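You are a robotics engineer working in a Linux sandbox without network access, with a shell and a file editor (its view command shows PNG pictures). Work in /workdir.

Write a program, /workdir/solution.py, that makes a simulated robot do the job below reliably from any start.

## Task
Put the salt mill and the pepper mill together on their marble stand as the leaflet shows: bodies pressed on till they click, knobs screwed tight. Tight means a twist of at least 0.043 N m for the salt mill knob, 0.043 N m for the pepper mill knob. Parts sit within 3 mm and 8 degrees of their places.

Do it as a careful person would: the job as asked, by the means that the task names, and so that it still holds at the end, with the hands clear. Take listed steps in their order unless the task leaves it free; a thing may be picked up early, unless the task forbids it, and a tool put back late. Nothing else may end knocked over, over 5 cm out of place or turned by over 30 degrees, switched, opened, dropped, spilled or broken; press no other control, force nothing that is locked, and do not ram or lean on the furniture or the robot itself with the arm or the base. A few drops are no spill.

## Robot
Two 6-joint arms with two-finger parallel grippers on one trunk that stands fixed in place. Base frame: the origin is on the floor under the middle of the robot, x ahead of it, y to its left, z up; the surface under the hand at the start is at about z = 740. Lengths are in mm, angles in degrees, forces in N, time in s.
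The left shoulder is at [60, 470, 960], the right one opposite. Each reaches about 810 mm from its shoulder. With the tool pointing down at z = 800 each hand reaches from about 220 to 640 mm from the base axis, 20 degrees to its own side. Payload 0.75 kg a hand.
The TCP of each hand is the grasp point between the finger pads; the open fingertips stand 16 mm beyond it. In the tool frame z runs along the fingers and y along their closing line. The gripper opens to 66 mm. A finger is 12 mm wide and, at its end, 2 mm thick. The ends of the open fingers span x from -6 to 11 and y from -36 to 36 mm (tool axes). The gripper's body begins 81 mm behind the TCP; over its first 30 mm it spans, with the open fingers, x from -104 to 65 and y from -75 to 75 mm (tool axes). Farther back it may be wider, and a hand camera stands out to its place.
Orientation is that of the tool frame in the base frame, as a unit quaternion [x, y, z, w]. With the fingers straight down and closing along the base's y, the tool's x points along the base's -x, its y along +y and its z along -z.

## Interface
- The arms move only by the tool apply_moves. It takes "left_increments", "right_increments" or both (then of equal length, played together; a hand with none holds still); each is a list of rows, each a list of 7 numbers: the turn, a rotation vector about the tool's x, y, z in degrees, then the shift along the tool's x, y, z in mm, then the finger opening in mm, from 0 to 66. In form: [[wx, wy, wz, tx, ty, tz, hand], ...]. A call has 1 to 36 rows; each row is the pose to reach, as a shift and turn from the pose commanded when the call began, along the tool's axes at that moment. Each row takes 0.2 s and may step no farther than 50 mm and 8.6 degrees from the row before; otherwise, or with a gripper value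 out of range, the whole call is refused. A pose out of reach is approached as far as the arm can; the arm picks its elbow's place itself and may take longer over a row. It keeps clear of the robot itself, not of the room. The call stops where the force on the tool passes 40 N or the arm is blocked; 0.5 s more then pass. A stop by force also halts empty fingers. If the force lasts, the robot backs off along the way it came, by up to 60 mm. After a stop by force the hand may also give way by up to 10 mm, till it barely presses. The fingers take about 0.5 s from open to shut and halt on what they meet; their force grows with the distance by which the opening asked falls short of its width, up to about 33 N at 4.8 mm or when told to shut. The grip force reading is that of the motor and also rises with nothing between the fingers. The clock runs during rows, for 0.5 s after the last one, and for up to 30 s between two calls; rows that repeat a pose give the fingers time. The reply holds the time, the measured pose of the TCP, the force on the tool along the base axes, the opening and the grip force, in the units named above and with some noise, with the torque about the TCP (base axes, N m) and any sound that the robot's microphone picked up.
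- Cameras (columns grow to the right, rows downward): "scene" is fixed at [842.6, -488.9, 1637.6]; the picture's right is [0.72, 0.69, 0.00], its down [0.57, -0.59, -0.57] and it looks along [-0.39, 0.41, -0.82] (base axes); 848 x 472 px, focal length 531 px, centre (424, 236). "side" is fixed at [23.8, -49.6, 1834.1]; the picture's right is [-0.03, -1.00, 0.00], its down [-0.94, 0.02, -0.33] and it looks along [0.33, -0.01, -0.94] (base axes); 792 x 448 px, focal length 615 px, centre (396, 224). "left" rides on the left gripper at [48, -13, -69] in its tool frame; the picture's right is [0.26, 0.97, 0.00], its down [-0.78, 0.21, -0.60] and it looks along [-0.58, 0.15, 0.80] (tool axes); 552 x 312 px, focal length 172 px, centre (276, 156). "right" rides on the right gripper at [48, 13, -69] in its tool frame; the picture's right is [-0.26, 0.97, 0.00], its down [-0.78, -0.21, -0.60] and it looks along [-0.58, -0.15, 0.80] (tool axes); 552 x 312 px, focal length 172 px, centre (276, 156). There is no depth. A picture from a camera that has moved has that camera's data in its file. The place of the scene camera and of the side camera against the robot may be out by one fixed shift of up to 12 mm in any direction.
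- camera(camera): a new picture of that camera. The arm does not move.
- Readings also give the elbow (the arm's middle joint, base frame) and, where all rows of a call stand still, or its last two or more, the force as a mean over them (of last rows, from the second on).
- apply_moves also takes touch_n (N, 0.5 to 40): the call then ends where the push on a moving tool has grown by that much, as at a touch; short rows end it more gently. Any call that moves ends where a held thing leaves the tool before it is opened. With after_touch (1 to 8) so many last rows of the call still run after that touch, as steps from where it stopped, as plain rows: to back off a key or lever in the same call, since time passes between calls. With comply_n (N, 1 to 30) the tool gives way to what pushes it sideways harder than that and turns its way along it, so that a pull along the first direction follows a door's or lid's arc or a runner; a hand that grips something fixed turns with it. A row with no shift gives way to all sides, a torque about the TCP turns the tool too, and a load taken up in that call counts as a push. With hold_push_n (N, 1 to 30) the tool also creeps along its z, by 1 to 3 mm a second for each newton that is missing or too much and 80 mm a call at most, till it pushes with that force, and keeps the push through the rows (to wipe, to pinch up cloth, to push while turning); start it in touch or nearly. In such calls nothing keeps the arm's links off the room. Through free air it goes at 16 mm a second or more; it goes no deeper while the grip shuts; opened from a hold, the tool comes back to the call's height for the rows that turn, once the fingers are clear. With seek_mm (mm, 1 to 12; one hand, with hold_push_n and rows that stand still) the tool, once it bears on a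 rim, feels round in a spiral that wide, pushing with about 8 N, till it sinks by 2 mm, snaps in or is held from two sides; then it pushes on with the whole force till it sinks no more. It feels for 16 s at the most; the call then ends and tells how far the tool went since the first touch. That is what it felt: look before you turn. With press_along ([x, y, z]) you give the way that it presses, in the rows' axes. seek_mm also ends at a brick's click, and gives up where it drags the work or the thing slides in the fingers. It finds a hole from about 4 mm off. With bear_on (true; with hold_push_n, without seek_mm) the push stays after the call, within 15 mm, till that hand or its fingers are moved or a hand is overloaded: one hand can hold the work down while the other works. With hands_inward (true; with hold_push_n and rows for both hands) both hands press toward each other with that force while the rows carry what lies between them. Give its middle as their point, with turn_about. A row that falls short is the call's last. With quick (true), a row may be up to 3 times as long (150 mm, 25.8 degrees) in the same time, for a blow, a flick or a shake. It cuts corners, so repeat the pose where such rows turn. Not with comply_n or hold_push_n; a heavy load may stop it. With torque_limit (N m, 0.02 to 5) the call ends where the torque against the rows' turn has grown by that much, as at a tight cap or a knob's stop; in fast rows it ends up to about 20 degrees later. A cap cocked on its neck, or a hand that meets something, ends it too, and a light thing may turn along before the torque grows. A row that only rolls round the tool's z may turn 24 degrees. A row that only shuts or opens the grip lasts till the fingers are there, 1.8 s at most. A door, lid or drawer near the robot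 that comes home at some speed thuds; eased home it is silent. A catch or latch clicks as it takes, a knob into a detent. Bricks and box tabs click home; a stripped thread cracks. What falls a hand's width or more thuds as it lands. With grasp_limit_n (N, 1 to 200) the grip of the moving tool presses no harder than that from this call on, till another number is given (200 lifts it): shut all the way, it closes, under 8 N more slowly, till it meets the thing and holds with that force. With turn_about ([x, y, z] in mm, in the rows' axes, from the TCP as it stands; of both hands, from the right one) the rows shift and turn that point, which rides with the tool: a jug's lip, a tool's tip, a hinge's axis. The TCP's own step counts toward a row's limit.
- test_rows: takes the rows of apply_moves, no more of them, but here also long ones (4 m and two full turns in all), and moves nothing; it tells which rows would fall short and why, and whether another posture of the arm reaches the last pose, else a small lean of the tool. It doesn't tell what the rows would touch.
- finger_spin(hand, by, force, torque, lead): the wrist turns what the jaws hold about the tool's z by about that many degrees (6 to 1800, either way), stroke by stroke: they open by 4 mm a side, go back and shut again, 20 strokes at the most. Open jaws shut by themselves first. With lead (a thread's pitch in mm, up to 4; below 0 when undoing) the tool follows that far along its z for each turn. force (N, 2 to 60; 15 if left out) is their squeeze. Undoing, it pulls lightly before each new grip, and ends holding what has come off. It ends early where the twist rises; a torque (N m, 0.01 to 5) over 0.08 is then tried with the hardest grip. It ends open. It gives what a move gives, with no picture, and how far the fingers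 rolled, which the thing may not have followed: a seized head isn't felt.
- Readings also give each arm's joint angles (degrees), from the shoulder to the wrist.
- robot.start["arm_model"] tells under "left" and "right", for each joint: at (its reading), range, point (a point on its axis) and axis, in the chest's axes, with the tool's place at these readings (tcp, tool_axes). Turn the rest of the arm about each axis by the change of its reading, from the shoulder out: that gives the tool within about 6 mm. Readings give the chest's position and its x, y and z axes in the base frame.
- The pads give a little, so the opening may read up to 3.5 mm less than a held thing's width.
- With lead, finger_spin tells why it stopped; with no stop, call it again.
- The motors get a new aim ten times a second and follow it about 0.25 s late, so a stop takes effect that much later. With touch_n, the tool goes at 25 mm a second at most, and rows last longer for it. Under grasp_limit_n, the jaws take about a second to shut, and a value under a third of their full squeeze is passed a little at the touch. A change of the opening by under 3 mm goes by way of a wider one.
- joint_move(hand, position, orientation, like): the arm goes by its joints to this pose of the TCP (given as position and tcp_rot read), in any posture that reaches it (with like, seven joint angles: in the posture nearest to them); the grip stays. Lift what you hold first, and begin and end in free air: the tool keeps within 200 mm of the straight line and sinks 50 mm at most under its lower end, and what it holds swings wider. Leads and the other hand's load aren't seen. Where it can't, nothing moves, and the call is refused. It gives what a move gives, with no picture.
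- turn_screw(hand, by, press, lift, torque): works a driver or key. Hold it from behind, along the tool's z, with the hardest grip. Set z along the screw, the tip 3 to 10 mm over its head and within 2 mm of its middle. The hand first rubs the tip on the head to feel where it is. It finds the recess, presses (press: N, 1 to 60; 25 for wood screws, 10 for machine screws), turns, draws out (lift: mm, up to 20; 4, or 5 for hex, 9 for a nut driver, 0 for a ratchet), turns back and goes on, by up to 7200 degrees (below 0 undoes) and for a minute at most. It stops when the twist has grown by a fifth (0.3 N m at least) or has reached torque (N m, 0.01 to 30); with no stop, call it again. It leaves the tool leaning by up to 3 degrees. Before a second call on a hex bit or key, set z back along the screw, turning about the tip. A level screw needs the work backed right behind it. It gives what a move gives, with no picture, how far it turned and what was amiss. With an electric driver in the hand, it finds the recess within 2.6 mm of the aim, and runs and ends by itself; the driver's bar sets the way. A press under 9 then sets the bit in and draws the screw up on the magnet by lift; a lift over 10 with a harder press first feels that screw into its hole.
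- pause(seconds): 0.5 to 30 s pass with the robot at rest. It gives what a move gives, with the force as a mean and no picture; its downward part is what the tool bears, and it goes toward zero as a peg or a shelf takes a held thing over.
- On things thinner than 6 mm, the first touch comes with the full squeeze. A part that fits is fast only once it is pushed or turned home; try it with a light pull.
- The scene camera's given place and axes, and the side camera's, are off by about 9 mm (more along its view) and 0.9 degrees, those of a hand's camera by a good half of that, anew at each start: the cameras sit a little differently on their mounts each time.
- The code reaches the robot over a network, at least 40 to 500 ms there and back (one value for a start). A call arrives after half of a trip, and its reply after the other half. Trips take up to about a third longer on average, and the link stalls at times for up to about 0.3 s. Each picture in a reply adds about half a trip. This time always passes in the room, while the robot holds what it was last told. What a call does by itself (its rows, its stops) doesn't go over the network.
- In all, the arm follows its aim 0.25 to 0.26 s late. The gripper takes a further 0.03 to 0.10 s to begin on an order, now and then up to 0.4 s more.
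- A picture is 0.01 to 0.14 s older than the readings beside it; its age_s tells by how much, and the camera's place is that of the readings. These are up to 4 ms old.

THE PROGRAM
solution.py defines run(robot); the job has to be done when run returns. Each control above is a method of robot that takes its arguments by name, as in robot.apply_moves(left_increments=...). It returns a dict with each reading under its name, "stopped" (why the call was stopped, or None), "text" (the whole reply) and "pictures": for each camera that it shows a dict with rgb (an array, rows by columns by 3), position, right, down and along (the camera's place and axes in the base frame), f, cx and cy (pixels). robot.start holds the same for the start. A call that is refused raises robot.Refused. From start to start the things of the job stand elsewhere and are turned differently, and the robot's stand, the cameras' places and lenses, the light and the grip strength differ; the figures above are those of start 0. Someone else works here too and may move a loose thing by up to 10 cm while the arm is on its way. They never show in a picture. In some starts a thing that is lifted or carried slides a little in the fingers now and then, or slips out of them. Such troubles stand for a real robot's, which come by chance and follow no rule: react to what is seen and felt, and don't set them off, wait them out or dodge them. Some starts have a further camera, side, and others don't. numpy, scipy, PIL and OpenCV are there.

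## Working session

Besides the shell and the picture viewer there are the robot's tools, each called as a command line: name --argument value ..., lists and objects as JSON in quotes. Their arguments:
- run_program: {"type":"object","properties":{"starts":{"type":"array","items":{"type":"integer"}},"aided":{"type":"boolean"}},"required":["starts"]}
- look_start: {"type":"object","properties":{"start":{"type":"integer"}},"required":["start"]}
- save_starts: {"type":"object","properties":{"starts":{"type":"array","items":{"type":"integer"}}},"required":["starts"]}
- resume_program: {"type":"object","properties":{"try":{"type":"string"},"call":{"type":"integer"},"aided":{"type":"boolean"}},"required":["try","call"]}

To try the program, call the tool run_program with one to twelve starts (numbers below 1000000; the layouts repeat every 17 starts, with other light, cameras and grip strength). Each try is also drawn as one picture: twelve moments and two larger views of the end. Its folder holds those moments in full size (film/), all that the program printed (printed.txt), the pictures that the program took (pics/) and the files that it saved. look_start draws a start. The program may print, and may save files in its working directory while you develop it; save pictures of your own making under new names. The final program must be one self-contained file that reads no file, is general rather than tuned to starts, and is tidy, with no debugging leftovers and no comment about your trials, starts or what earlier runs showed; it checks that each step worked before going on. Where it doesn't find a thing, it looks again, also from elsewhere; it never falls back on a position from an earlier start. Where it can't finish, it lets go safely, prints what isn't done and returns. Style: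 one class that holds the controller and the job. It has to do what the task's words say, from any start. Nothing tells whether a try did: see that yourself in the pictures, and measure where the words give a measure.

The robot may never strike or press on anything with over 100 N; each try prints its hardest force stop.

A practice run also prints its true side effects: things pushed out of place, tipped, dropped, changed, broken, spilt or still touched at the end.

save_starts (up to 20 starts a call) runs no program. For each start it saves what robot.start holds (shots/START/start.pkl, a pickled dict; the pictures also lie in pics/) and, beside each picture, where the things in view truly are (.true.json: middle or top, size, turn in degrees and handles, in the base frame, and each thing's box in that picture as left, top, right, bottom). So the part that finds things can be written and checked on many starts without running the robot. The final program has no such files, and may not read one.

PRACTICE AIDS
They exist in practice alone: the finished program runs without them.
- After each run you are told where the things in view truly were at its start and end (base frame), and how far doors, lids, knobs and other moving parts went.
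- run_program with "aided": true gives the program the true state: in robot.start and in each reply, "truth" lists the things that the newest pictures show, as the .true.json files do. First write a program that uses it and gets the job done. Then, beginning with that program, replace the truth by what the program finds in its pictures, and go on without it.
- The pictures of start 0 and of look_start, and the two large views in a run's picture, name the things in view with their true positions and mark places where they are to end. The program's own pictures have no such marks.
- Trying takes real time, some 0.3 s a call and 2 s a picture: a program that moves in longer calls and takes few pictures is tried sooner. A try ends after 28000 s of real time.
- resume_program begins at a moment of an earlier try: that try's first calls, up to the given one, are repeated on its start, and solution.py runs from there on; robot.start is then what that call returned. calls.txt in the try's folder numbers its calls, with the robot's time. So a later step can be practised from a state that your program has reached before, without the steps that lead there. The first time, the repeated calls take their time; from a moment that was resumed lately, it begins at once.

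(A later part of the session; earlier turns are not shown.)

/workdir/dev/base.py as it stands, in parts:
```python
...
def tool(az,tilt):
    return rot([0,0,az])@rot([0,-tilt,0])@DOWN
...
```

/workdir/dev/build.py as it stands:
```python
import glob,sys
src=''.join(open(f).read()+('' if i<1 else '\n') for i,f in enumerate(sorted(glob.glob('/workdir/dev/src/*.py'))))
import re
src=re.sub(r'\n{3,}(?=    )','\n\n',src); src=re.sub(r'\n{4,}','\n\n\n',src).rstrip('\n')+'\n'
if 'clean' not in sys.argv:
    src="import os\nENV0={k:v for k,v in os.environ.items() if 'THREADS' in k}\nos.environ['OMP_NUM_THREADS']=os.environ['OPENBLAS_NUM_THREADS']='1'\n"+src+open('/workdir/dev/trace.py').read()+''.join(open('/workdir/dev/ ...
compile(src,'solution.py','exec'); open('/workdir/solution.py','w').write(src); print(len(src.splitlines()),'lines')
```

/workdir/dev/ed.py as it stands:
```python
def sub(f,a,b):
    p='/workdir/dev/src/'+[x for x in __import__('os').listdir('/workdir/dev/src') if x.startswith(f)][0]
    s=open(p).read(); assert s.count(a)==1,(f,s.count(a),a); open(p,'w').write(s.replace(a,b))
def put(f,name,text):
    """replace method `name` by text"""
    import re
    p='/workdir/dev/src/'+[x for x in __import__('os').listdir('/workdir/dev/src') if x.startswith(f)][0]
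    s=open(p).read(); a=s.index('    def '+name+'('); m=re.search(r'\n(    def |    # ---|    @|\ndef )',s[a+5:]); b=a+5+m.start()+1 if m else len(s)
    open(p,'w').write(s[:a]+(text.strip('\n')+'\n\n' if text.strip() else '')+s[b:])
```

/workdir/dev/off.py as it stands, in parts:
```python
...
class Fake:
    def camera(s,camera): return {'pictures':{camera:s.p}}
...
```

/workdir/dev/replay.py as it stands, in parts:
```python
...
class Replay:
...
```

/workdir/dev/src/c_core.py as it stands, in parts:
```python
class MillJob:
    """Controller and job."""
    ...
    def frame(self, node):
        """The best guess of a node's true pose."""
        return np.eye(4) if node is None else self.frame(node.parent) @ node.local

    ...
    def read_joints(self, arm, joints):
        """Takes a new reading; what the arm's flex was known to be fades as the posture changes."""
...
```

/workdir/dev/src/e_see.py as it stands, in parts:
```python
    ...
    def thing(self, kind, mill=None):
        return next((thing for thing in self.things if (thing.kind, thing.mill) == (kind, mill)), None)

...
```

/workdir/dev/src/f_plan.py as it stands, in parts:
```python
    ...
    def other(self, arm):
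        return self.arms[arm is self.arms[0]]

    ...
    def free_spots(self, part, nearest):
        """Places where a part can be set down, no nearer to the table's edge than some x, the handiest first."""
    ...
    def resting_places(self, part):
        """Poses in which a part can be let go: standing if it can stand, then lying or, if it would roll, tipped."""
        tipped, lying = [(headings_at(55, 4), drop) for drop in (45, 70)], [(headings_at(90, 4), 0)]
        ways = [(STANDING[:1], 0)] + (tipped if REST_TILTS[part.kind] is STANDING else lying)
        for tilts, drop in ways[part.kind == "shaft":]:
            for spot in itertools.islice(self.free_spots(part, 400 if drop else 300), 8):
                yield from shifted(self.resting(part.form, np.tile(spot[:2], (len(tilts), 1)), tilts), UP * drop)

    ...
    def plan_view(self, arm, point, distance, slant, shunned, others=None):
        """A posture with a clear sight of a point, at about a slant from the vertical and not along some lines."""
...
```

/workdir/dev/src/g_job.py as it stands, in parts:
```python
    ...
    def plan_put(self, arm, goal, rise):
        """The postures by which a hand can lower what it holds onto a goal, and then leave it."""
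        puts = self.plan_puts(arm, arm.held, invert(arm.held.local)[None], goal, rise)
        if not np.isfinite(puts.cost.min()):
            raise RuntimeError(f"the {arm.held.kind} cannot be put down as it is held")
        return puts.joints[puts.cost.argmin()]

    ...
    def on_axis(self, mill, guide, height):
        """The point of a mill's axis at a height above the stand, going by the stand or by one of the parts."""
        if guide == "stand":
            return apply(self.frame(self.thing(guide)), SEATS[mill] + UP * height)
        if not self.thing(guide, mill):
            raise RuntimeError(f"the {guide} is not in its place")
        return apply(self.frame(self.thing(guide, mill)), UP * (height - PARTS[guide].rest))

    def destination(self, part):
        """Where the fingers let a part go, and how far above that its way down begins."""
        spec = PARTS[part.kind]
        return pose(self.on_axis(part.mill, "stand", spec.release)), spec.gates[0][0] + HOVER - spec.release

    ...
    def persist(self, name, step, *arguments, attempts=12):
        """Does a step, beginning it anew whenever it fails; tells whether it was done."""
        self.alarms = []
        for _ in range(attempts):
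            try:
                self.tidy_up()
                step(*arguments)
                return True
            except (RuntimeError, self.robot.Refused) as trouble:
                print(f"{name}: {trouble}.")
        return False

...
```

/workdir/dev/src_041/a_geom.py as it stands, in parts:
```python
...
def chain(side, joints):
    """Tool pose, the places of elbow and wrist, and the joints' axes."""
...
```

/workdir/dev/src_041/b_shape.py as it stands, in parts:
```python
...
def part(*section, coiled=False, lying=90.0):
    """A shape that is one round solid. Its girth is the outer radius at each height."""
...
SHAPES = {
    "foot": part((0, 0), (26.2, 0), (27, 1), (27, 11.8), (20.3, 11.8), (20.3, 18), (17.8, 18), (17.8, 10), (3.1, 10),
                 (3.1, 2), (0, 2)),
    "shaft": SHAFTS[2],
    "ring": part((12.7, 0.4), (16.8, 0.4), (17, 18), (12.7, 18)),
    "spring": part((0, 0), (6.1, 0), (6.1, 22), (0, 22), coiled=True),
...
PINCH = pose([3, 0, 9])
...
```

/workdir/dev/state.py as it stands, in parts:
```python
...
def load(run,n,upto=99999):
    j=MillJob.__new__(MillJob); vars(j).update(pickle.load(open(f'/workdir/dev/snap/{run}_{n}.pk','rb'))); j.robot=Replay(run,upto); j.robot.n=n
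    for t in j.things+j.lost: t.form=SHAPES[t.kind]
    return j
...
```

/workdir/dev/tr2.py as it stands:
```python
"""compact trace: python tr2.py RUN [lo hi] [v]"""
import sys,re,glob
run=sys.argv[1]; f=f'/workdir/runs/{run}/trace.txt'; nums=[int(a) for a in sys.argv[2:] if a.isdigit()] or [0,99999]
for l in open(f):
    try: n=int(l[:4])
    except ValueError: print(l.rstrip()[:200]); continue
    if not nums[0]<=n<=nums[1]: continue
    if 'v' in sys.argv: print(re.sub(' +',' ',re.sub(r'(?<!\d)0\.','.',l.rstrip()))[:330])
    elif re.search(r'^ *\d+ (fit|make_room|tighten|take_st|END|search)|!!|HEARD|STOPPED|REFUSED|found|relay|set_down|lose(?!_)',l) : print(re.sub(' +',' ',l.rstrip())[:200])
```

```bash
cd /workdir/dev; cat src/b_shape.py
```

```text
# ---------------------------------------------------------------- shapes

def lathe(section):
    """A round solid, from its half section (radius, height), listed counter-clockwise."""
    corners = np.array(section, float)
    sides = np.roll(corners, -1, 0) - corners
    normals = unit(sides[:, ::-1] * [1, -1])
    before = np.roll(normals, 1, 0)
    bends = np.arctan2(before[:, 0] * normals[:, 1] - before[:, 1] * normals[:, 0], (before * normals).sum(1))
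    radius, height = corners.max(0)
    cells = np.zeros((int(height * 4) + 17, int(radius * 4) + 9), np.uint8)
    filled = np.where(corners[:, :1] > 0, corners, corners - [2, 0])
    cv2.fillPoly(cells, [np.round((filled * 4 + [0, 8]) * 16).astype(np.int32)], 1, shift=4)
    return Record(corners=corners, sides=sides, normals=normals, before=before, bends=bends / RAD,
                  radius=radius, height=height, core=cv2.erode(cells, np.ones((3, 3))) > 0,
                  husk=cv2.dilate(cells, np.ones((7, 7))) > 0, outlines={})


def within(cells, points):
    """Which points lie in the cells of a round solid's section."""
    radius = np.minimum(np.hypot(points[..., 0], points[..., 1]) * 4 + 0.5, cells.shape[1] - 1)
    height = np.clip(points[..., 2] * 4 + 8.5, 0, cells.shape[0] - 1)
    return cells[height.astype(int), radius.astype(int)]


def lathe_outline(solid, eye, gap):
    """Points on the rims and flanks that an eye sees of a round solid; their tangents and normals."""
    off = math.hypot(eye[0], eye[1])
    slant, distance = math.atan2(off, eye[2]) / RAD, math.hypot(off, eye[2])
    key = (round(slant / 3), round(8 * math.log(distance)), round(4 * math.log(gap)))
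    if key not in solid.outlines:
        rounded = about(1, 3 * key[0] + 0.01)[:, 2] * math.exp(key[1] / 8)
        solid.outlines[key] = trace_outline(solid, rounded, math.exp(key[2] / 4))
    return solid.outlines[key] @ about(2, math.atan2(eye[1], eye[0]) / RAD).T


def trace_outline(solid, eye, gap):
    """The same for an eye in the plane of x and z."""
    off = abs(eye[0])
    radius, height = solid.corners.T
    counts = np.where(radius > 0, np.maximum(np.round(np.pi * radius / gap), 3) * 2, 0).astype(int)
    rim, angle = spread_out(counts)
    sight = np.c_[off * np.cos(2 * np.pi * angle) - radius[rim], eye[2] - height[rim]]
    first, second = (solid.before[rim] * sight).sum(1) > 0, (solid.normals[rim] * sight).sum(1) > 0
    seen = (first != second) & (solid.bends[rim] > 0) | first & second & (np.abs(solid.bends[rim]) > 50)
    rim, angle = rim[seen], 2 * np.pi * angle[seen]

    rise = eye[2] - height
    cosine = (solid.normals[:, 0] * radius - solid.normals[:, 1] * rise) / (solid.normals[:, 0] * off + 1e-9)
    length = np.abs(solid.sides[:, 1] * off - solid.sides[:, 0] * rise * cosine) / np.hypot(off, rise)
    grazed = (solid.normals[:, 0] > 1e-3) & (np.abs(cosine) < 1)
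    flank, share = spread_out(np.where(grazed, np.round(length / gap), 0).astype(int))
    half = np.arccos(cosine[flank])
    flank, share = np.tile(flank, 2), np.tile(share, 2)

    angle = np.r_[angle, half, -half]
    cos, sin = np.cos(angle), np.sin(angle)
    points, tangents, normals = (np.c_[flat[:, 0] * cos, flat[:, 0] * sin, flat[:, 1]] for flat in (
        np.r_[solid.corners[rim], solid.corners[flank] + share[:, None] * solid.sides[flank]],
        solid.sides[np.r_[rim, flank]], np.r_[solid.before[rim] + solid.normals[rim], solid.normals[flank]]))
    tangents[:len(rim)] = np.c_[-sin, cos, 0 * cos][:len(rim)]
    steps = RAY_STEPS[RAY_STEPS < max(2 * solid.radius, solid.height)]
    hidden = within(solid.core, points[:, None] + unit(eye - points)[:, None] * steps[:, None]).any(1)
    return np.stack([points, unit(tangents), normals])[:, ~hidden]


def spread_out(counts):
    """For so many evenly spaced points on each of some curves: the curve and the share of its length."""
    which = np.repeat(np.arange(len(counts)), counts)
    return which, (np.arange(len(which)) - (np.cumsum(counts) - counts)[which] + 0.5) / counts[which]


def shape(solids=(), lines=(), box=None):
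    """Round solids, each with its place; straight edges; and a bounding box.

    An edge is its start, its end, the way out of the shape, and the way that an eye must lie to see it.
    """
    lines = np.array(lines, float).reshape(-1, 4, 3)
    ends = lines[:, :2].reshape(-1, 3)
    return Record(solids=solids, lines=lines, wire=None, box=box, hulls=[ends], coiled=False, middle=ends.mean(0),
                  size=norm(ends - ends.mean(0)).max(), bounds=None if box is None else np.stack(grid(*box.T), 1))


def part(*section, coiled=False, lying=90.0):
    """A shape that is one round solid. Its girth is the outer radius at each height."""
    solid = lathe(section)
    if coiled:
        solid.bends = np.sign(solid.bends)
    heights = np.arange(0.25, solid.height, 0.5)
    radii = np.array([np.nonzero(solid.husk[int(4 * z + 8)])[0].max(initial=3) / 4 - 0.75 for z in heights])
    levels = np.unique(solid.corners[:, 1])
    circle = about(2, np.arange(0, 360, 20))[:, :, 0]
    hulls = [np.r_[circle * np.interp(low + 1, heights, radii) + UP * low,
                   circle * np.interp(high - 1, heights, radii) + UP * high] for low, high in zip(levels, levels[1:])]
    skin = [circle[::2] * radii[i] + UP * heights[i]
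            for i in np.linspace(2, len(radii) - 1, 2 + len(radii) // 20, dtype=int)]
    bounds = np.stack(grid([-solid.radius, solid.radius], [-solid.radius, solid.radius], [0, solid.height]), 1)
    return Record(solids=[(np.zeros(3), solid)], lines=np.zeros((0, 4, 3)), wire=None, box=None, hulls=hulls,
                  coiled=coiled, lying=lying, radius=solid.radius, height=solid.height, girth=(heights, radii),
                  middle=UP * solid.height / 2, size=np.hypot(solid.radius, solid.height / 2),
                  skin=np.concatenate(skin), bounds=bounds)


def coil(spin):
    """The spring as a wire: points and tangents, every 5 degrees, of a helix between two rings."""
    heights = np.r_[np.full(72, 0.4), np.linspace(0.5, 21.5, 396), np.full(72, 21.7)]
    points = about(2, spin + 5 * np.arange(len(heights)))[:, :, 0] * 5.8 + UP * heights[:, None]
    wire = np.stack([points, unit(np.gradient(points, axis=0))])
    return Record(**{**vars(SHAPES["spring"]), "solids": [], "wire": wire})


def plate(length, width, depth, corner, solids=()):
    """A slab below the origin, with rounded corners."""
    half, lines = np.array([length, width, 0]) / 2, []
    for out in np.array([[1, 0, 0], [0, 1, 0], [-1, 0, 0], [0, -1, 0]]):
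        along = np.cross(UP, out) * (half - corner)
        ends = np.array([out * half - along, out * half + along])
        lines += [[*ends, out + UP, UP], [*(ends - UP * depth), out - UP, out - 0.3 * UP]]
    return shape(solids, lines, np.array([-half - UP * depth, half]))


def outline(form, eye, gap):
    """Points on the edges that an eye sees of a shape, their tangents and their normals."""
    pieces = []
    if len(form.lines):
        start, end, outward, facing = np.moveaxis(form.lines, 1, 0)
        seen, way = ((eye - start) * facing).sum(1) >= 0, end - start
        line, share = spread_out(seen * np.minimum(norm(way) / gap, 30).astype(int))
        pieces.append(np.stack([start[line] + share[:, None] * way[line], unit(way)[line], outward[line]]))
    if form.wire is not None:
        points, tangents = form.wire[:, ::round(gap / 0.4)]
        side = unit(np.cross(tangents, eye - points))
        pieces += [np.stack([points + 0.58 * way * side, tangents, way * side]) for way in (1, -1)]
    for place, solid in form.solids:
        pieces.append(lathe_outline(solid, eye - place, gap))
        pieces[-1][0] += place
    return np.concatenate(pieces, 1)


def blocks(solid, eye, points):
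    """Which points a round solid hides from an eye, all in the solid's axes."""
    rays, far = unit(eye - points), norm(eye - points)
    middle, size = UP * solid.height / 2, np.hypot(solid.radius, solid.height / 2) + 1
    nearest = ((middle - points) * rays).sum(1)
    hidden = (norm(points + nearest[:, None] * rays - middle) < size) & (nearest > -size)
    if hidden.any():
        steps = nearest[hidden, None] + np.arange(-size, size, 1.8)
        inside = within(solid.husk, points[hidden, None] + steps[..., None] * rays[hidden, None])
        hidden[hidden] = (inside & (steps > 3) & (steps < far[hidden, None])).any(1)
    return hidden


def loft(*levels):
    """Corners of a convex piece of the gripper, from rectangles (z, x from, x to, y from, y to)."""
    return np.array([(x, y, z) for z, *spans in levels for x in spans[:2] for y in spans[2:]], float)


def both_fingers(points, opening):
    """Points of the finger on the +y side, measured from its tip's inner face, for both fingers."""
    return [(points + [0, opening / 2, 0]) * [1, sign, 1] for sign in (1, -1)]


@functools.cache
def hand_skin(opening):
    """Points all over the gripper, and how much room each needs."""
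    points = []
    for corners in [finger for piece in FINGER for finger in both_fingers(piece, opening)] + PALM:
        box, gap = corners.reshape(2, 2, 2, 3), 6 - 0.11 * corners[:, 2].mean()
        shares = np.array(grid(*(np.linspace(0, 1, int(norm(np.diff(box, axis=i)).max() / gap) + 2) for i in range(3))))
        shares = shares[:, (shares % 1 == 0).any(0)]
        points.append(np.einsum("in,jn,kn,ijkd->nd", *np.stack([1 - shares, shares], 1), box))
    points = np.concatenate(points)
    return points, np.clip(0.09 * (5 - points[:, 2]), 0, 10)


def finger_shape(opening):
    ends = both_fingers(FINGER_EDGES[:, :2], opening)
    return shape(lines=[np.concatenate([end, FINGER_EDGES[:, 2:] * [1, sign, 1]], 1)
                        for end, sign in zip(ends, (1, -1))])


FINGER_EDGES = np.array([[(9.99, 2.48, 14.59), (16.6, 15.91, -17.55), (1, 1, 0.5), (0, 0, 0)],
                         [(8.0, 0.01, 15.64), (0.0, 0.04, 15.47), (0, -1, 1), (0, 0, 0)],
                         [(-1.08, 0.43, 11.7), (-20.68, 5.79, -41.38), (-1, -1, 0.3), (0, 0, 0)]])
FINGER = [loft((15.6, -0.5, 10, 0, 2.3), (-38, -20, 21, 5.4, 24)),
          loft((-38, -20, 21, 5.4, 24), (-48, -24, 30, 6.3, 25)),
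          loft((-48, -24, 30, 6.3, 25), (-58, -24, 28, 7.3, 26)),
          loft((-58, -24, 22, 7.3, 26), (-72, -22, 22, 8, 27))]
PALM = [loft((-72, -20, 27, -76, 76), (-97, -20, 27, -76, 76)),
        loft((-84, -37, 10, -22, 22), (-130, -65, 30, -30, 30)),
        loft((-88, -106, -65, -24, 24), (-132, -115, -65, -24, 24)),
        loft((-62, 40, 65, -26, 26), (-94, 30, 65, -26, 26)),
        loft((-130, -34, 34, -34, 34), (-225, -34, 34, -34, 34))]
RAY_STEPS = np.array([1, 2, 3, 4.5, 6, 8, 10, 12, 14.5, 17, 20, 23, 26, 30, 34, 38, 43, 48, 54, 60, 68, 76, 86, 96])

# The shaft's rod is square, so its width depends on the side from which it is seen.
SHAFTS = [part((0, 0), (1.5, 0.4), (2.4, 1.8), (2.4, 8), (11.2, 8), (6.3, 21.5), (rod, 21.5), (rod, 136), (2.3, 140),
               (2.3, 154), (1.3, 155), (0, 155), lying=93.6) for rod in (3.0, 3.35, 3.7, 4.15)]
SHAPES = {
    "foot": part((0, 0), (26.2, 0), (27, 1), (27, 11.8), (20.3, 11.8), (20.3, 18), (17.8, 18), (17.8, 10), (3.1, 10),
                 (3.1, 2), (0, 2)),
    "shaft": SHAFTS[2],
    "ring": part((12.7, 0.4), (16.8, 0.4), (17, 18), (12.7, 18)),
    "spring": part((0, 0), (6.1, 0), (6.1, 22), (0, 22), coiled=True),
    "body": part((21, 0), (26.5, 0), (26.4, 12), (25.3, 22), (23.1, 35), (21.2, 48), (21.3, 58), (22.3, 68),
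                 (23.9, 79), (25.3, 88), (24.4, 100), (13.6, 99.8), (13.6, 30), (21, 20)),
    "bush": part((3.9, 0), (13.5, 0), (13.5, 7.3), (19, 7.3), (19, 16), (3.9, 16)),
    "top": part((3.2, 13), (5.6, 8.5), (20, 8.5), (20, 0), (22.6, 0), (23.7, 8), (25.6, 16), (25.3, 20), (24.1, 25.4),
                (21.2, 29.5), (15.1, 32.7), (8, 34), (3.2, 34)),
    "knob": part((0, 0), (6.3, 0), (6.3, 0.8), (7.9, 4.9), (8.1, 4.9), (8.1, 15.5), (7.9, 15.5), (5.4, 18.3),
                 (5.4, 18.5), (0, 18.5)),
}
KNURL = [[8.1 * out + 4.9 * UP, 8.1 * out + 15.5 * UP, np.cross(UP, out), out]
         for out in about(2, np.arange(0, 360, 24))[:, :, 0]]
SHAPES["knurled knob"] = Record(**{**vars(SHAPES["knob"]), "lines": np.array(KNURL)})
COILS = [coil(spin) for spin in range(0, 360, 45)]
SEATS = {"salt": np.array([-52.0, 6.4, 0.0]), "pepper": np.array([52.0, 6.4, 0.0])}
SEAT_RIM = lathe([(28, 2), (30.8, 2), (30.8, 4.9), (28, 4.9)])
SHAPES["stand"] = plate(199.4, 99.4, 17.5, 4, [(place, SEAT_RIM) for place in SEATS.values()])
SHAPES["socket"] = part((0, 0), (14, 0), (14, 9), (0, 9))
SHAPES["peg"] = part((0, 0), (4.5, 0), (4.5, 10), (0, 10))
FITTINGS = {"socket": 82, "peg": -82}
SHAPES["seat"] = part(*SEAT_RIM.corners)
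SHAPES["board"] = plate(270, 240, 12, 14)
SHAPES["leaflet"] = shape(lines=[[(0, -210, 0), (0, 210, 0), -UP, 0 * UP]]
                          + [[(0, y, 0), (0, y, 297), (0, y / 210, 0), 0 * UP] for y in (-210, 210)],
                          box=np.array([[0, -210, 0], [120, 210, 297]]))
LEAFLET_LEAN = 28.0
TABLE, BOARD_TOP, STAND_TOP = 740.0, 752.0, 758.0


# ---------------------------------------------------------------- pictures

def new_view(rgb, focal, centre, **more):
    """A picture with its lens. Its cover is the depth at which a gripper hides each pixel."""
    data = np.round(rgb).astype(np.uint8).tobytes()
    return Record(data=data, rgb=np.frombuffer(data, np.uint8).reshape(rgb.shape), focal=focal, centre=centre,
                  noise=develop(data, rgb.shape).noise, cover=np.full(rgb.shape[:2], np.inf, np.float16), **more)


def logged(rgb):
    """Colours as logarithmic brightness, redness and yellowness."""
    mix = np.float32([[1 / 3, 1 / 3, 1 / 3], [0.8, -0.8, 0], [0.3, 0.3, -0.6]])
    return np.log(rgb.astype(np.float32) + 25) @ mix.T


@functools.lru_cache(maxsize=2)
def develop(data, size):
    image = cv2.GaussianBlur(logged(np.frombuffer(data, np.uint8).reshape(size)), (0, 0), 0.6)
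    field, noise = edge_field(image)
    return Record(image=image, field=field, noise=noise)


def detail(view):
    """A view's logarithmic image and the field of its edges' directions."""
    return develop(view.data, view.rgb.shape)


def edge_field(image, noise=None):
    """The direction of the edges at each pixel, as long as they are clear, and the image's noise."""
    dx, dy = cv2.Sobel(image, cv2.CV_32F, 1, 0) / 8, cv2.Sobel(image, cv2.CV_32F, 0, 1) / 8
    xx, xy, yy = (cv2.GaussianBlur((a * b).sum(2), (0, 0), 0.6) for a, b in ((dx, dx), (dx, dy), (dy, dy)))
    noise = noise or float(np.sqrt(np.percentile((xx + yy)[:200:2, ::2], 35)))
    return np.dstack([xx - yy, 2 * xy]) / (xx + yy + (4 * noise) ** 2)[..., None], noise


def coil_field(view):
    """The edges of a view in which wire coils are solid and plain edges are gone."""
    disc, light = cv2.getStructuringElement(cv2.MORPH_ELLIPSE, (5, 5)), detail(view).image[..., 0].copy()
    busy = cv2.morphologyEx(light, cv2.MORPH_CLOSE, disc) - cv2.morphologyEx(light, cv2.MORPH_OPEN, disc)
    return edge_field(np.dstack([cv2.GaussianBlur(np.minimum(4 * busy, 1), (0, 0), 0.8) / np.float32(1.414)] * 2),
                      0.025)[0]


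def clues(view, coiled, blur):
    """What a search uses of a view, as bytes: the field of its edges where it is free, and where that is."""
    if (coiled, blur) not in view.clues:
        if blur:
            made = cv2.GaussianBlur(clues(view, coiled, 0), (0, 0), blur)
        else:
            field = coil_field(view) if coiled else detail(view).field
            made = np.round(127 + 127 * np.dstack([field, np.ones_like(field)])).astype(np.uint8) * view.free[..., None]
            view.clues.clear()
        view.clues[coiled, blur] = made
    return view.clues[coiled, blur]


def wood(view):
    """How much redder than the table a view is."""
    return np.clip(detail(view).image[..., 1] - view.table_red, 0.04, 0.16)


def project(view, points):
    """Pixels of points given in the camera's axes."""
    scale = view.focal / np.maximum(points[..., 2], 3.0)
    return np.stack([view.centre[0] + points[..., 0] * scale, view.centre[1] + points[..., 1] * scale], -1)


def lookup(image, pixels):
    """An image's values at pixels; zero outside it."""
    flat = np.ascontiguousarray(pixels.reshape(-1, pixels.shape[-2], 2), np.float32)
    values = cv2.remap(image, flat, None, cv2.INTER_LINEAR, borderMode=cv2.BORDER_CONSTANT)
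    return values.reshape(pixels.shape[:-1] + image.shape[2:])


def edges_of(view, form, local, spacing=2.5):
    """The edges that a shape with this pose in the camera's axes should make in a view."""
    middle = apply(local, form.middle)
    gap = spacing * max(middle[2], 60) / view.focal
    own, tangents, normals = outline(form, invert(local)[:3, 3], gap)
    points = apply(local, own)
    pixels = project(view, points)
    across = unit(project(view, points + 0.1 * tangents @ local[:3, :3].T) - pixels)[:, ::-1] * [1, -1]
    outward = project(view, points + 0.1 * normals @ local[:3, :3].T) - pixels
    across *= np.where((outward * across).sum(1) < 0, -1, 1)[:, None]
    return Record(own=own, points=points, pixels=pixels, across=across)


def keep(edges, chosen):
    return Record(**{name: values[chosen] for name, values in vars(edges).items()})


def in_sight(view, pixels, depth):
    """Which pixels lie in the picture with no gripper in front of that depth."""
    height, width = view.cover.shape
    column, row = np.moveaxis(np.round(np.clip(pixels, 0, [width - 1, height - 1])).astype(int), -1, 0)
    inside = (column > 1) & (row > 1) & (column < width - 2) & (row < height - 2)
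    return inside & (view.cover[row, column] > depth)


def point_rates(edges, local):
    """How the edges' points move before the camera with a small step of their shape (points, 3, 6)."""
    shifts = np.broadcast_to(local[:3, :3], (len(edges.own), 3, 3))
    return np.concatenate([shifts, np.cross(edges.own[:, None], shifts) * RAD], 2)


def pixel_rates(view, points, rates):
    """The same for their pixels (points, 2, 6)."""
    depth = points[:, 2, None, None]
    return (rates[:, :2] - points[:, :2, None] / depth * rates[:, 2:]) * view.focal / depth


def doubled(across):
    """Directions in the form of a view's field, which is the same for opposite ones."""
    return np.stack([across[..., 0] ** 2 - across[..., 1] ** 2, 2 * across[..., 0] * across[..., 1]], -1)


def agreement(field, pixels, codes):
    """How well a field matches the edges' directions at their pixels."""
    values = lookup(field, pixels)
    return values[..., 0] * codes[..., 0] + values[..., 1] * codes[..., 1]


def best_step(view, field, points, codes, rates, spread, random):
    """Searches the likely steps of a shape for the one at which its edges match a field best."""
    sizes, axes = np.linalg.eigh(spread)
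    root = axes * np.sqrt(np.maximum(sizes, 0))
    every = slice(None, None, 1 + len(codes) // 90)
    moves, points, codes = rates[every] @ root, points[every], codes[every]
    shifts = pixel_rates(view, points, moves).reshape(-1, 6)
    effect, ways = np.linalg.eigh(shifts.T @ shifts / len(points))
    effect = np.sqrt(np.maximum(effect, 1e-9))
    tries, blur = np.zeros((1, 6)), max(effect[-1] / 3, 0.7)
    scale, count = 1.3 * (effect > 0.3), 1500 if effect[-1] > 2 else 300
    while True:
        around = random.standard_normal((len(tries), count // len(tries), 6)) * scale @ ways.T
        tries = np.r_[tries, (tries[:, None] + around).reshape(-1, 6)]
        soft = cv2.GaussianBlur(field, (0, 0), blur) if blur > 0.8 else field
        pixels = project(view, points + (tries @ moves.reshape(-1, 6).T).reshape(len(tries), -1, 3))
        match = agreement(soft, pixels, codes).mean(1)
        score = match / max(match.max(), 0.02) - 0.012 * (tries ** 2).sum(1)
        tries = tries[np.argsort(-score)[:10]]
        if blur < 0.5:
            return root @ tries[0]
        scale, blur, count = np.minimum(1.2 * blur / effect, 0.6) * (effect > 0.3), blur / 1.6, 500


def find_edges(view, edges, window):
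    """How far across each expected edge the picture's edge lies, and how clear that is."""
    reach = np.arange(-window - 1, window + 1.01, 0.5)
    along = edges.across[:, ::-1] * [1, -1]
    middles = edges.pixels[:, None] + along[:, None] * np.array([-1.2, 0, 1.2])[:, None]
    strip = lookup(detail(view).image, middles[:, :, None] + edges.across[:, None, None] * reach[:, None])
    change = strip[:, :, 2:] - strip[:, :, :-2]
    slope, reach = norm(change.mean(1)), reach[2:-2]
    peaks = (slope[:, 1:-1] >= slope[:, 2:]) & (slope[:, 1:-1] > slope[:, :-2])
    worth = peaks * slope[:, 1:-1] / (slope[:, 1:-1] + 4 * view.noise) * np.exp(-(reach / window) ** 2)
    best, each = worth.argmax(1), np.arange(len(worth))
    low, top, high = (slope[each, best + i] for i in range(3))
    offsets = reach[best] + 0.25 * (low - high) / np.minimum(low - 2 * top + high, -1e-9)
    found = edges.pixels + edges.across * reach[best, None]
    turned = agreement(detail(view).field, found[None], doubled(edges.across))[0]
    return np.clip(offsets, -window, window), (worth[each, best] > 0) * np.clip(1.3 * turned, 0, 1)


def weigh_edges(rates, across, offsets, weights, unsure):
    """Information on a shape's step from its edges' offsets, allowing for errors that edges share.

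    One of these is a shift that cannot be told from an error in the shape's size.
    """
    rows = np.c_[rates, 0.12 * across, np.full(len(rates), 0.2), rates[:, :3] @ unsure]
    weights = weights / (0.3 ** 2 * max(1, weights.sum() / 30))
    information, pull = rows.T @ (rows * weights[:, None]), rows.T @ (weights * offsets)
    shared = information[:6, 6:] @ np.linalg.inv(information[6:, 6:] + np.eye(4))
    return information[:6, :6] - shared @ information[6:, :6], pull[:6] - shared @ pull[6:]


def headings_at(tilt, count):
    """Tilts of one size about evenly spread level axes."""
    return tilt * about(2, np.arange(count) * 360 / count)[:, :2, 0]


STANDING = np.r_[np.zeros((1, 2)), headings_at(22, 6)]
REST_TILTS = {"foot": STANDING, "top": STANDING, "bush": STANDING, "shaft": headings_at(90, 36),
              "body": np.r_[STANDING, headings_at(90, 18)], "knob": np.r_[STANDING, headings_at(90, 8)],
              "ring": np.r_[STANDING, headings_at(90, 12)[:6]], "spring": np.r_[STANDING[:1], headings_at(90, 12)[:6]]}
ONE_WAY_UP = ("foot", "body", "bush", "top", "knob")
TUMBLED = np.r_[headings_at(180, 1), headings_at(140, 8), headings_at(90, 8)]
# Radius and height of a circle on each part; its brightness and yellowness against the table, for each mill.
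TONES = {"foot": ((23, 12), (0.08, -0.02), (-1.03, -0.04)), "shaft": ((7, 15), (-0.1, 0.05), (-0.9, 0.03)),
         "ring": ((15, 18), (0.1, -0.03), (-0.73, -0.02)), "spring": ((3, 11), (-0.47, 0.02), (-0.47, 0.02)),
         "body": ((12, 50), (-0.15, 0.06), (-1.05, 0.07)), "bush": ((12, 16), (-0.32, -0.04), (-0.32, -0.04)),
         "top": ((18, 26), (0.14, -0.01), (-1.03, 0.06)), "knob": ((5, 13), (-0.22, 0.0), (-0.57, 0.35))}
AREA = np.array([[236, 740], [-630, 630]])


# The leaflet's steps. Each part is gripped at "hold" above its bottom, where it is "width" across. The other heights
# are those of its bottom above the stand: it ends at "rest", give or take "play", the fingers let it go at "release",
# and the free hand looks at "watch". On its way down it passes "gates": a height, what it meets there, and how far off
# it may be.
ROD_TIP = 157
PARTS = {
    "foot": Record(hold=13, width=53.1, rest=0, play=2.5, release=2.8, watch=10, gates=[(5, "stand", 1)]),
    "shaft": Record(hold=80, width=5.0, rest=2, play=4.5, release=2, watch=20, gates=[(9.5, "foot", 0.9)]),
    "ring": Record(hold=11, width=32.9, rest=10, play=4, release=27, watch=30, gates=[(ROD_TIP, "shaft", 4)]),
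    "spring": Record(hold=16, width=12.2, rest=23, play=5, release=34, watch=157, gates=[(ROD_TIP, "shaft", 1.6)]),
    "body": Record(hold=88, width=49.9, rest=12, play=4, release=12, watch=30,
                   gates=[(ROD_TIP, "shaft", 5), (21.5, "foot", 1)]),
    "bush": Record(hold=14, width=36.7, rest=105, play=4, release=108.5, watch=140,
                   gates=[(ROD_TIP, "shaft", 1.2), (112, "body", 1.3)]),
    "top": Record(hold=18, width=50.6, rest=113, play=4, release=113, watch=145, gates=[(ROD_TIP, "shaft", 1.1)]),
    "knob": Record(hold=11, width=16.0, rest=152, play=4, release=152, watch=157, gates=[(ROD_TIP, "shaft", 0.9)]),
}
PINCH = pose([3, 0, 9])
GRASP_TILTS = np.array([-55, -45, -35, -25, -10, 0, 15, 25, 30, 35, 40, 45, 50, 55, 65, 75])
ALL_TILTS = np.array([-150, -135, -120, -105, -90, -60, 60, 90, 105, 120, 135, 142, 150])
# How top and knob are gripped to screw them together; heights are above the top's bottom.
SCREWING = {"top": Record(height=17, tilts=(-90, -80, -70, 60, 70, 80, 90), flat=0.07, sense=1, opening=62, force=20),
            "knob": Record(height=46, tilts=np.arange(-75, 76, 7.5), flat=0, sense=-1, opening=28, force=15)}
STROKE_STEP, THREAD_TURNS, AWKWARD = 7.5, 6.4, 25
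# A thing is taken to be there from one match of its edges on, and to be gone below another.
PRESENT, GONE = 0.17, 0.08
SIZE_SPREAD = 2.0
STANDOFF, HOVER, LINK_RADIUS, ABOVE_ALL = 90, 30, 48, 930
# Places from which the left hand overlooks its side of the table: x, y, heading and tilt.
OUTLOOKS = np.array([(270, 440, 0, -20), (340, 470, 30, -15), (440, 450, -10, -15), (500, 400, -35, -5),
                     (490, 190, -15, 0), (420, 70, -45, 5), (300, 20, -60, -10), (290, 100, -40, -10),
                     (370, 160, 15, -10), (260, 200, -5, -25), (340, 300, -65, -15)])


def opening_for(kind):
    return min(66, max(round(PARTS[kind].width + 15), 32))


def ways_to_straddle(kind, endwise=False):
    """Openings of the fingers round a part, each with a shift of the tool and the cost from which on it is tried."""
    if endwise:
        return [(opening_for(kind), [aside, 0, 0], 0) for aside in (0, 3, -3)]
    narrow, wide = (min(PARTS[kind].width + room, 66) for room in (7, 13))
    aside = (wide - PARTS[kind].width) / 2 - 0.7
    return [(opening_for(kind), [0, 0, 0], 0), (narrow, [0, 0, 0], 9),
            (wide, [0, aside, 0], 14), (wide, [0, -aside, 0], 14)]


def is_small(part):
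    return part.kind in ("spring", "knob")


def hold_height(part, frame, endwise=False):
    """Where on its axis a part is pinched; one that stands on its head is not pinched at the very ground."""
    if endwise:
        return part.form.height / 2
    return min(PARTS[part.kind].hold, part.form.height - 11 * (lean(frame) > 135))


def viewing_distance(part):
    return 75 if part.form.size < 20 else 110


def grasps(height, heading, tilt, endwise=False):
    """Tool poses, in a round part's axes, that pinch it across at a height, or from end to end."""
    return pose(UP * height, pointing(heading, tilt) @ about(2, 90 * endwise)) @ invert(PINCH)


def backed(tool, distance):
    """A tool pose drawn back along the fingers."""
    return tool @ pose(-UP * distance)


def retreat_from(tool):
    """The poses by which open fingers leave a part that they have put down."""
    return [shifted(backed(tool, way), UP * 4) for way in (30, 70)]


def squared(frame):
    """The pose of a round part, turned about its axis so that its y is level."""
    return frame @ pose(axes=about(2, np.arctan2(frame[2, 1], frame[2, 0]) / RAD * (lean(frame) > 4)))
```

```bash
cd /workdir/dev; export OMP_NUM_THREADS=1 OPENBLAS_NUM_THREADS=1; (timeout 560 python snapall.py 041_start150 1117 > /tmp/s150.txt 2>&1 &) ; cat > t70.py <<'EOF'
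from replay import *
import state
j=state.load('039_start116','646p'); arm=[a for a in j.arms if a.held][0]
for flag in (False,True):
    j.stand_astray=flag
    print(flag,arm.held.kind,j.frame(j.thing('stand'))[:3,3].round(),[s.round().tolist() for s in itertools.islice(j.free_spots(arm.held,300),5)])
    print(len(list(j.resting_places(arm.held))))
EOF
python t70.py; python tr2.py 041_start148 555 572 v | cut -c1-200; python tr2.py 041_start144 535 640 v | cut -c1-200 | head -40;  python tr2.py 041_start151 440 500 v | cut -c1-200 | uniq -c -f1| head -40
```

```text
False body [493. 107. 757.] [[300.0, 20.0, 740.0], [320.0, 100.0, 740.0], [360.0, -260.0, 752.0], [360.0, -340.0, 740.0], [400.0, -400.0, 740.0]]
40
True body [493. 107. 757.] [[300.0, 20.0, 740.0], [300.0, 100.0, 740.0], [360.0, -260.0, 752.0], [360.0, -340.0, 740.0], [400.0, -400.0, 740.0]]
40
 563 . l:Sbod.46 l:Sbod.10
 565 . plan l t75 o65 c9.1
 565 pick Sbody [t720 r1097 c178]
 568 . l:Sbod.12
 568 lose Sbody
 568 !! the body is not where it was
 571 fit body salt [t728 r1104 c178]
 571 fell_into_place body salt [t728 r1104 c178]
 571 search [t728 r1104 c178]
 539 fit body salt [t840 r1436 c152]
 539 fell_into_place body salt [t840 r1436 c152]
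 539 . plan l t25 o65 c.0
 539 pick Sbody [t840 r1440 c156]
 552 . l:Sbod.54 l:Stop.49 l:Sbod.36 l:Sbod.30 w50.0
 554 STOPPED stopped in row 7 (left hand): the held thing left the tool; the commanded pose is now the measured one
 554 lose Sbody
 554 !! the body slipped out of the fingers
 556 fit body salt [t868 r1467 c156]
 556 fell_into_place body salt [t868 r1467 c156]
 556 search [t868 r1467 c156]
 580 identify
 580 found Sbod.31 missing []
 580 close_looks Sbody 40
 580 . view
 583 . l:Sbod.41 => Sbody [493. 452.2 801.8] l0
 583 . NOVIEW
 583 . view
 587 . l:Sbod.49 => Sbody [493.2 452.1 801.9] l0
 589 lose Sbody
 589 found Sbod.34 missing []
 589 . plan l t25 o65 c.0
 589 pick Sbody [t920 r1537 c177]
 602 . l:Sbod.50 l:Stop.52 l:Sbod.36 l:Sbod.30 w50.0
 605 . l:Sbod.34
 605 insert left Sbody [t954 r1564 c178]
 608 . view
 614 . l:stan.54 l:Sbod.44 r:stan.18 r:Sfoo.26 r:Ssha.52 r:Srin.51 r:Sspr.15 r:Sbod.34 => [-1.68 -.93] h185.5 l.1
 617 . >175.0:175.5(1.5,F4) l:stan.50 l:Ssha.77 l:Sbod.48 r:stan.25 r:Sfoo.26 r:Ssha.52 r:Srin.46 r:Sspr.15 r:Sbod.34 => [-2.17 .6 ] h175.7 l.2
 618 . >166.0:166.3(1.1,F4)
 618 thread Sbody 157 shaft 5
 621 . >161.0:161.5(.7,F4) l:stan.52 l:Sfoo.13 l:Sbod.49 r:stan.26 r:Sfoo.25 r:Ssha.48 r:Srin.41 r:Sspr.14 r:Sbod.32 => [ .42 -.11] h161.5 l.0
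 624 . >157.3:159.2(.2,F4) >153.2:153.4(.2,F4) >149.0:149.5(.4,F3)
 624 lower Sbody shaft 29.50
 635 . >138.5:138.2(1.4,F4) >127.5:128.1(.7,F5) >116.5:117.0(1.4,F4) >105.5:106.4(1.2,F4) >94.5:95.0(.9,F4) >83.5:83.5(.9,F4) >72.5:72.8(.7,F4) >61.5:61.8(.4,F3) >50.5:50.7(1.5,F5) >39.5:39.1(.8,F3) >
 635 thread Sbody 21.50 foot 1
 638 . >25.5:25.4(.1,F4) l:stan.51 l:Sfoo.56 l:Ssha.50 l:Sbod.45 r:stan.22 r:Sfoo.24 r:Sbod.40 => [.33 .09] h25.5 l.0
      1  441 . >157.0:156.9(.4,F3) >153.0:154.0(.5,F4) >149.0:149.5(1.0,F4)
      1  441 lower Sring shaft 27
      1  452 . >138.3:138.6(1.6,F4) >127.1:127.2(1.4,F4) >115.8:115.1(1.6,F2) >104.6:105.1(1.5,F3) >93.4:94.8(1.0,F4) >82.1:83.5(1.0,F4) >70.9:71.5(1.6,F3) >59.7:59.2(1.6,F4) >48.5:49.0(1.2,F3) >37.2:37.7(.6,
      1  455 inspect Sring
      1  457 . l:stan.37 l:Sfoo.39 l:Ssha.40 l:Srin.78 r:stan.27 r:Sfoo.24 r:Ssha.37 r:Srin.24 => [-.5 -1.76] h9.1 l.6
      1  459 . l:stan.36 l:Sfoo.39 l:Ssha.40 l:Srin.71 r:stan.28 r:Sfoo.22 r:Ssha.39 r:Srin.23 => [-.62 -1.92] h9.1 l.8
      1  465 fit ring pepper [t835 r1321 c205]
      1  465 fell_into_place ring pepper [t835 r1321 c205]
      1  465 . plan r t30 o48 c3.9
      1  465 pick Pring [t835 r1323 c207]
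      1  475 . r:Prin.17 r:Pspr.26 r:Pbus.43 r:Prin.18 r:Prin.26 w33.3
      1  478 . r:Prin.38
      1  478 insert right Pring [t855 r1340 c207]
      1  478 !! the ring cannot be put down as it is held
      1  481 set_down right [t861 r1346 c207]
      1  481 !! the ring cannot be put down as it is held
      1  481 set_down right [t861 r1346 c207]
      1  491 . r:Prin.39 r:Prin.27
      1  493 fit ring pepper [t881 r1369 c208]
      1  493 fell_into_place ring pepper [t881 r1369 c208]
      1  493 . plan r t50 o48 c2.9
      1  493 pick Pring [t881 r1375 c213]
```

```bash
cd /workdir/dev; export OMP_NUM_THREADS=1 OPENBLAS_NUM_THREADS=1; python - <<'EOF'
from ed import *
sub('g_job','except (RuntimeError, self.robot.Refused) as trouble:','except (RuntimeError, ValueError, self.robot.Refused) as trouble:')
EOF
python build.py clean; python lint.py
cat > t71.py <<'EOF'
from replay import *
import state,glob
sn=sorted(glob.glob('snap/041_start150_11??p.pk'))[-1].split('_')[-1][:-3]; print(sn)
j=state.load('041_start150',sn[:-1]+'p') if 0 else None
j=MillJob.__new__(MillJob); vars(j).update(pickle.load(open(f'snap/041_start150_{sn}.pk','rb'))); j.robot=Replay('041_start150',99999)
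for t in j.things+j.lost: t.form=SHAPES[t.kind]
j.stand_astray=False
arm=[a for a in j.arms if a.held][0]; part=arm.held
path=j.plan_put(arm,*j.destination(part)); w=j.other(arm); point=j.on_axis(part.mill,'stand',30)
j.read_joints(arm,path[0])
for d in (110,160,210):
    q=j.plan_view(w,point,d,60,[(j.frame(arm.camera)-j.frame(arm.tool)@PINCH)[:3,3]],path)
    print(d,q if q is None else (q.round(),(chain(w.side,q).tool@w.camera.local)[:3,3].round(),point.round()))
for flag in (False,True):
    j.stand_astray=flag
    print(flag,j.frame(j.thing('stand'))[:3,3].round(),[s.round().tolist() for s in itertools.islice(j.free_spots(arm.held,300),5)])
EOF
while pgrep -f snapall.py >/dev/null && ! ls snap/041_start150_11??p.pk >/dev/null 2>&1; do sleep 3; done; sleep 2; cat /tmp/s150.txt | tail -3; python t71.py
```

```text
2384 lines
undefined attrs set() unused {'__init__', 'run'}
unused globals set()
long []
salt ring: the ring cannot be put down as it is held.
pepper body: the stand is not where it was.
041_start150 reached 1117
1110p
110 None
160 (array([-14.,  68.,  44., -55.,  92., 117.]), array([546., 268., 853.]), array([452.,  64., 787.]))
210 (array([ -7.,  50.,  73., -60.,  79., 123.]), array([501., 328., 878.]), array([452.,  64., 787.]))
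False [438. 115. 757.] [[300.0, -20.0, 740.0], [420.0, -260.0, 752.0], [300.0, 60.0, 740.0], [440.0, -340.0, 740.0], [380.0, -80.0, 752.0]]
True [438. 115. 757.] [[420.0, -260.0, 752.0], [440.0, -340.0, 740.0], [400.0, -400.0, 740.0], [500.0, -260.0, 752.0], [480.0, -400.0, 740.0]]
```

```bash
cd /workdir/dev; pkill -f snapall; python build.py clean; cp -r src src_042; cp ../solution.py final_042.py; grep -n "open(\|pickle\|import os\|truth\|environ" ../solution.py; grep -c "^class " ../solution.py; grep -n "print(" ../solution.py; tail -22 ../solution.py; free -m
```

```text
2384 lines
1
2361:                print(f"{name}: {trouble}.")
2380:        print("Not done: " + ", ".join(undone) + "." if undone else "Both mills are together, their knobs tight.")

    def run(self):
        steps = [(f"{mill} {kind}", self.fit, kind, mill) for kind in PARTS for mill in SEATS]
        for mill, place in zip(SEATS, (len(steps) - 1, len(steps) + 1)):
            steps.insert(place, (f"{mill} knob's tightening", self.tighten, mill))
        undone, stuck = [], set()
        if not self.persist("Looking round", self.take_stock, attempts=3):
            stuck = set(SEATS)
        elif self.thing("stand"):
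            for part in self.hemmed_in():
                self.persist("Making room", self.make_room, part.kind, part.mill, attempts=3)
        for step in steps:
            self.mill_in_work = step[-1]
            if step[-1] in stuck or not self.persist(*step):
                stuck.add(step[-1])
                undone.append(step[0])
        self.persist("Clearing the hands", self.tidy_up, attempts=3)
        print("Not done: " + ", ".join(undone) + "." if undone else "Both mills are together, their knobs tight.")


def run(robot):
    MillJob(robot).run()
               total        used        free      shared  buff/cache   available
Mem:            3984         400        3279          13         597        3584
Swap:              0           0           0
```

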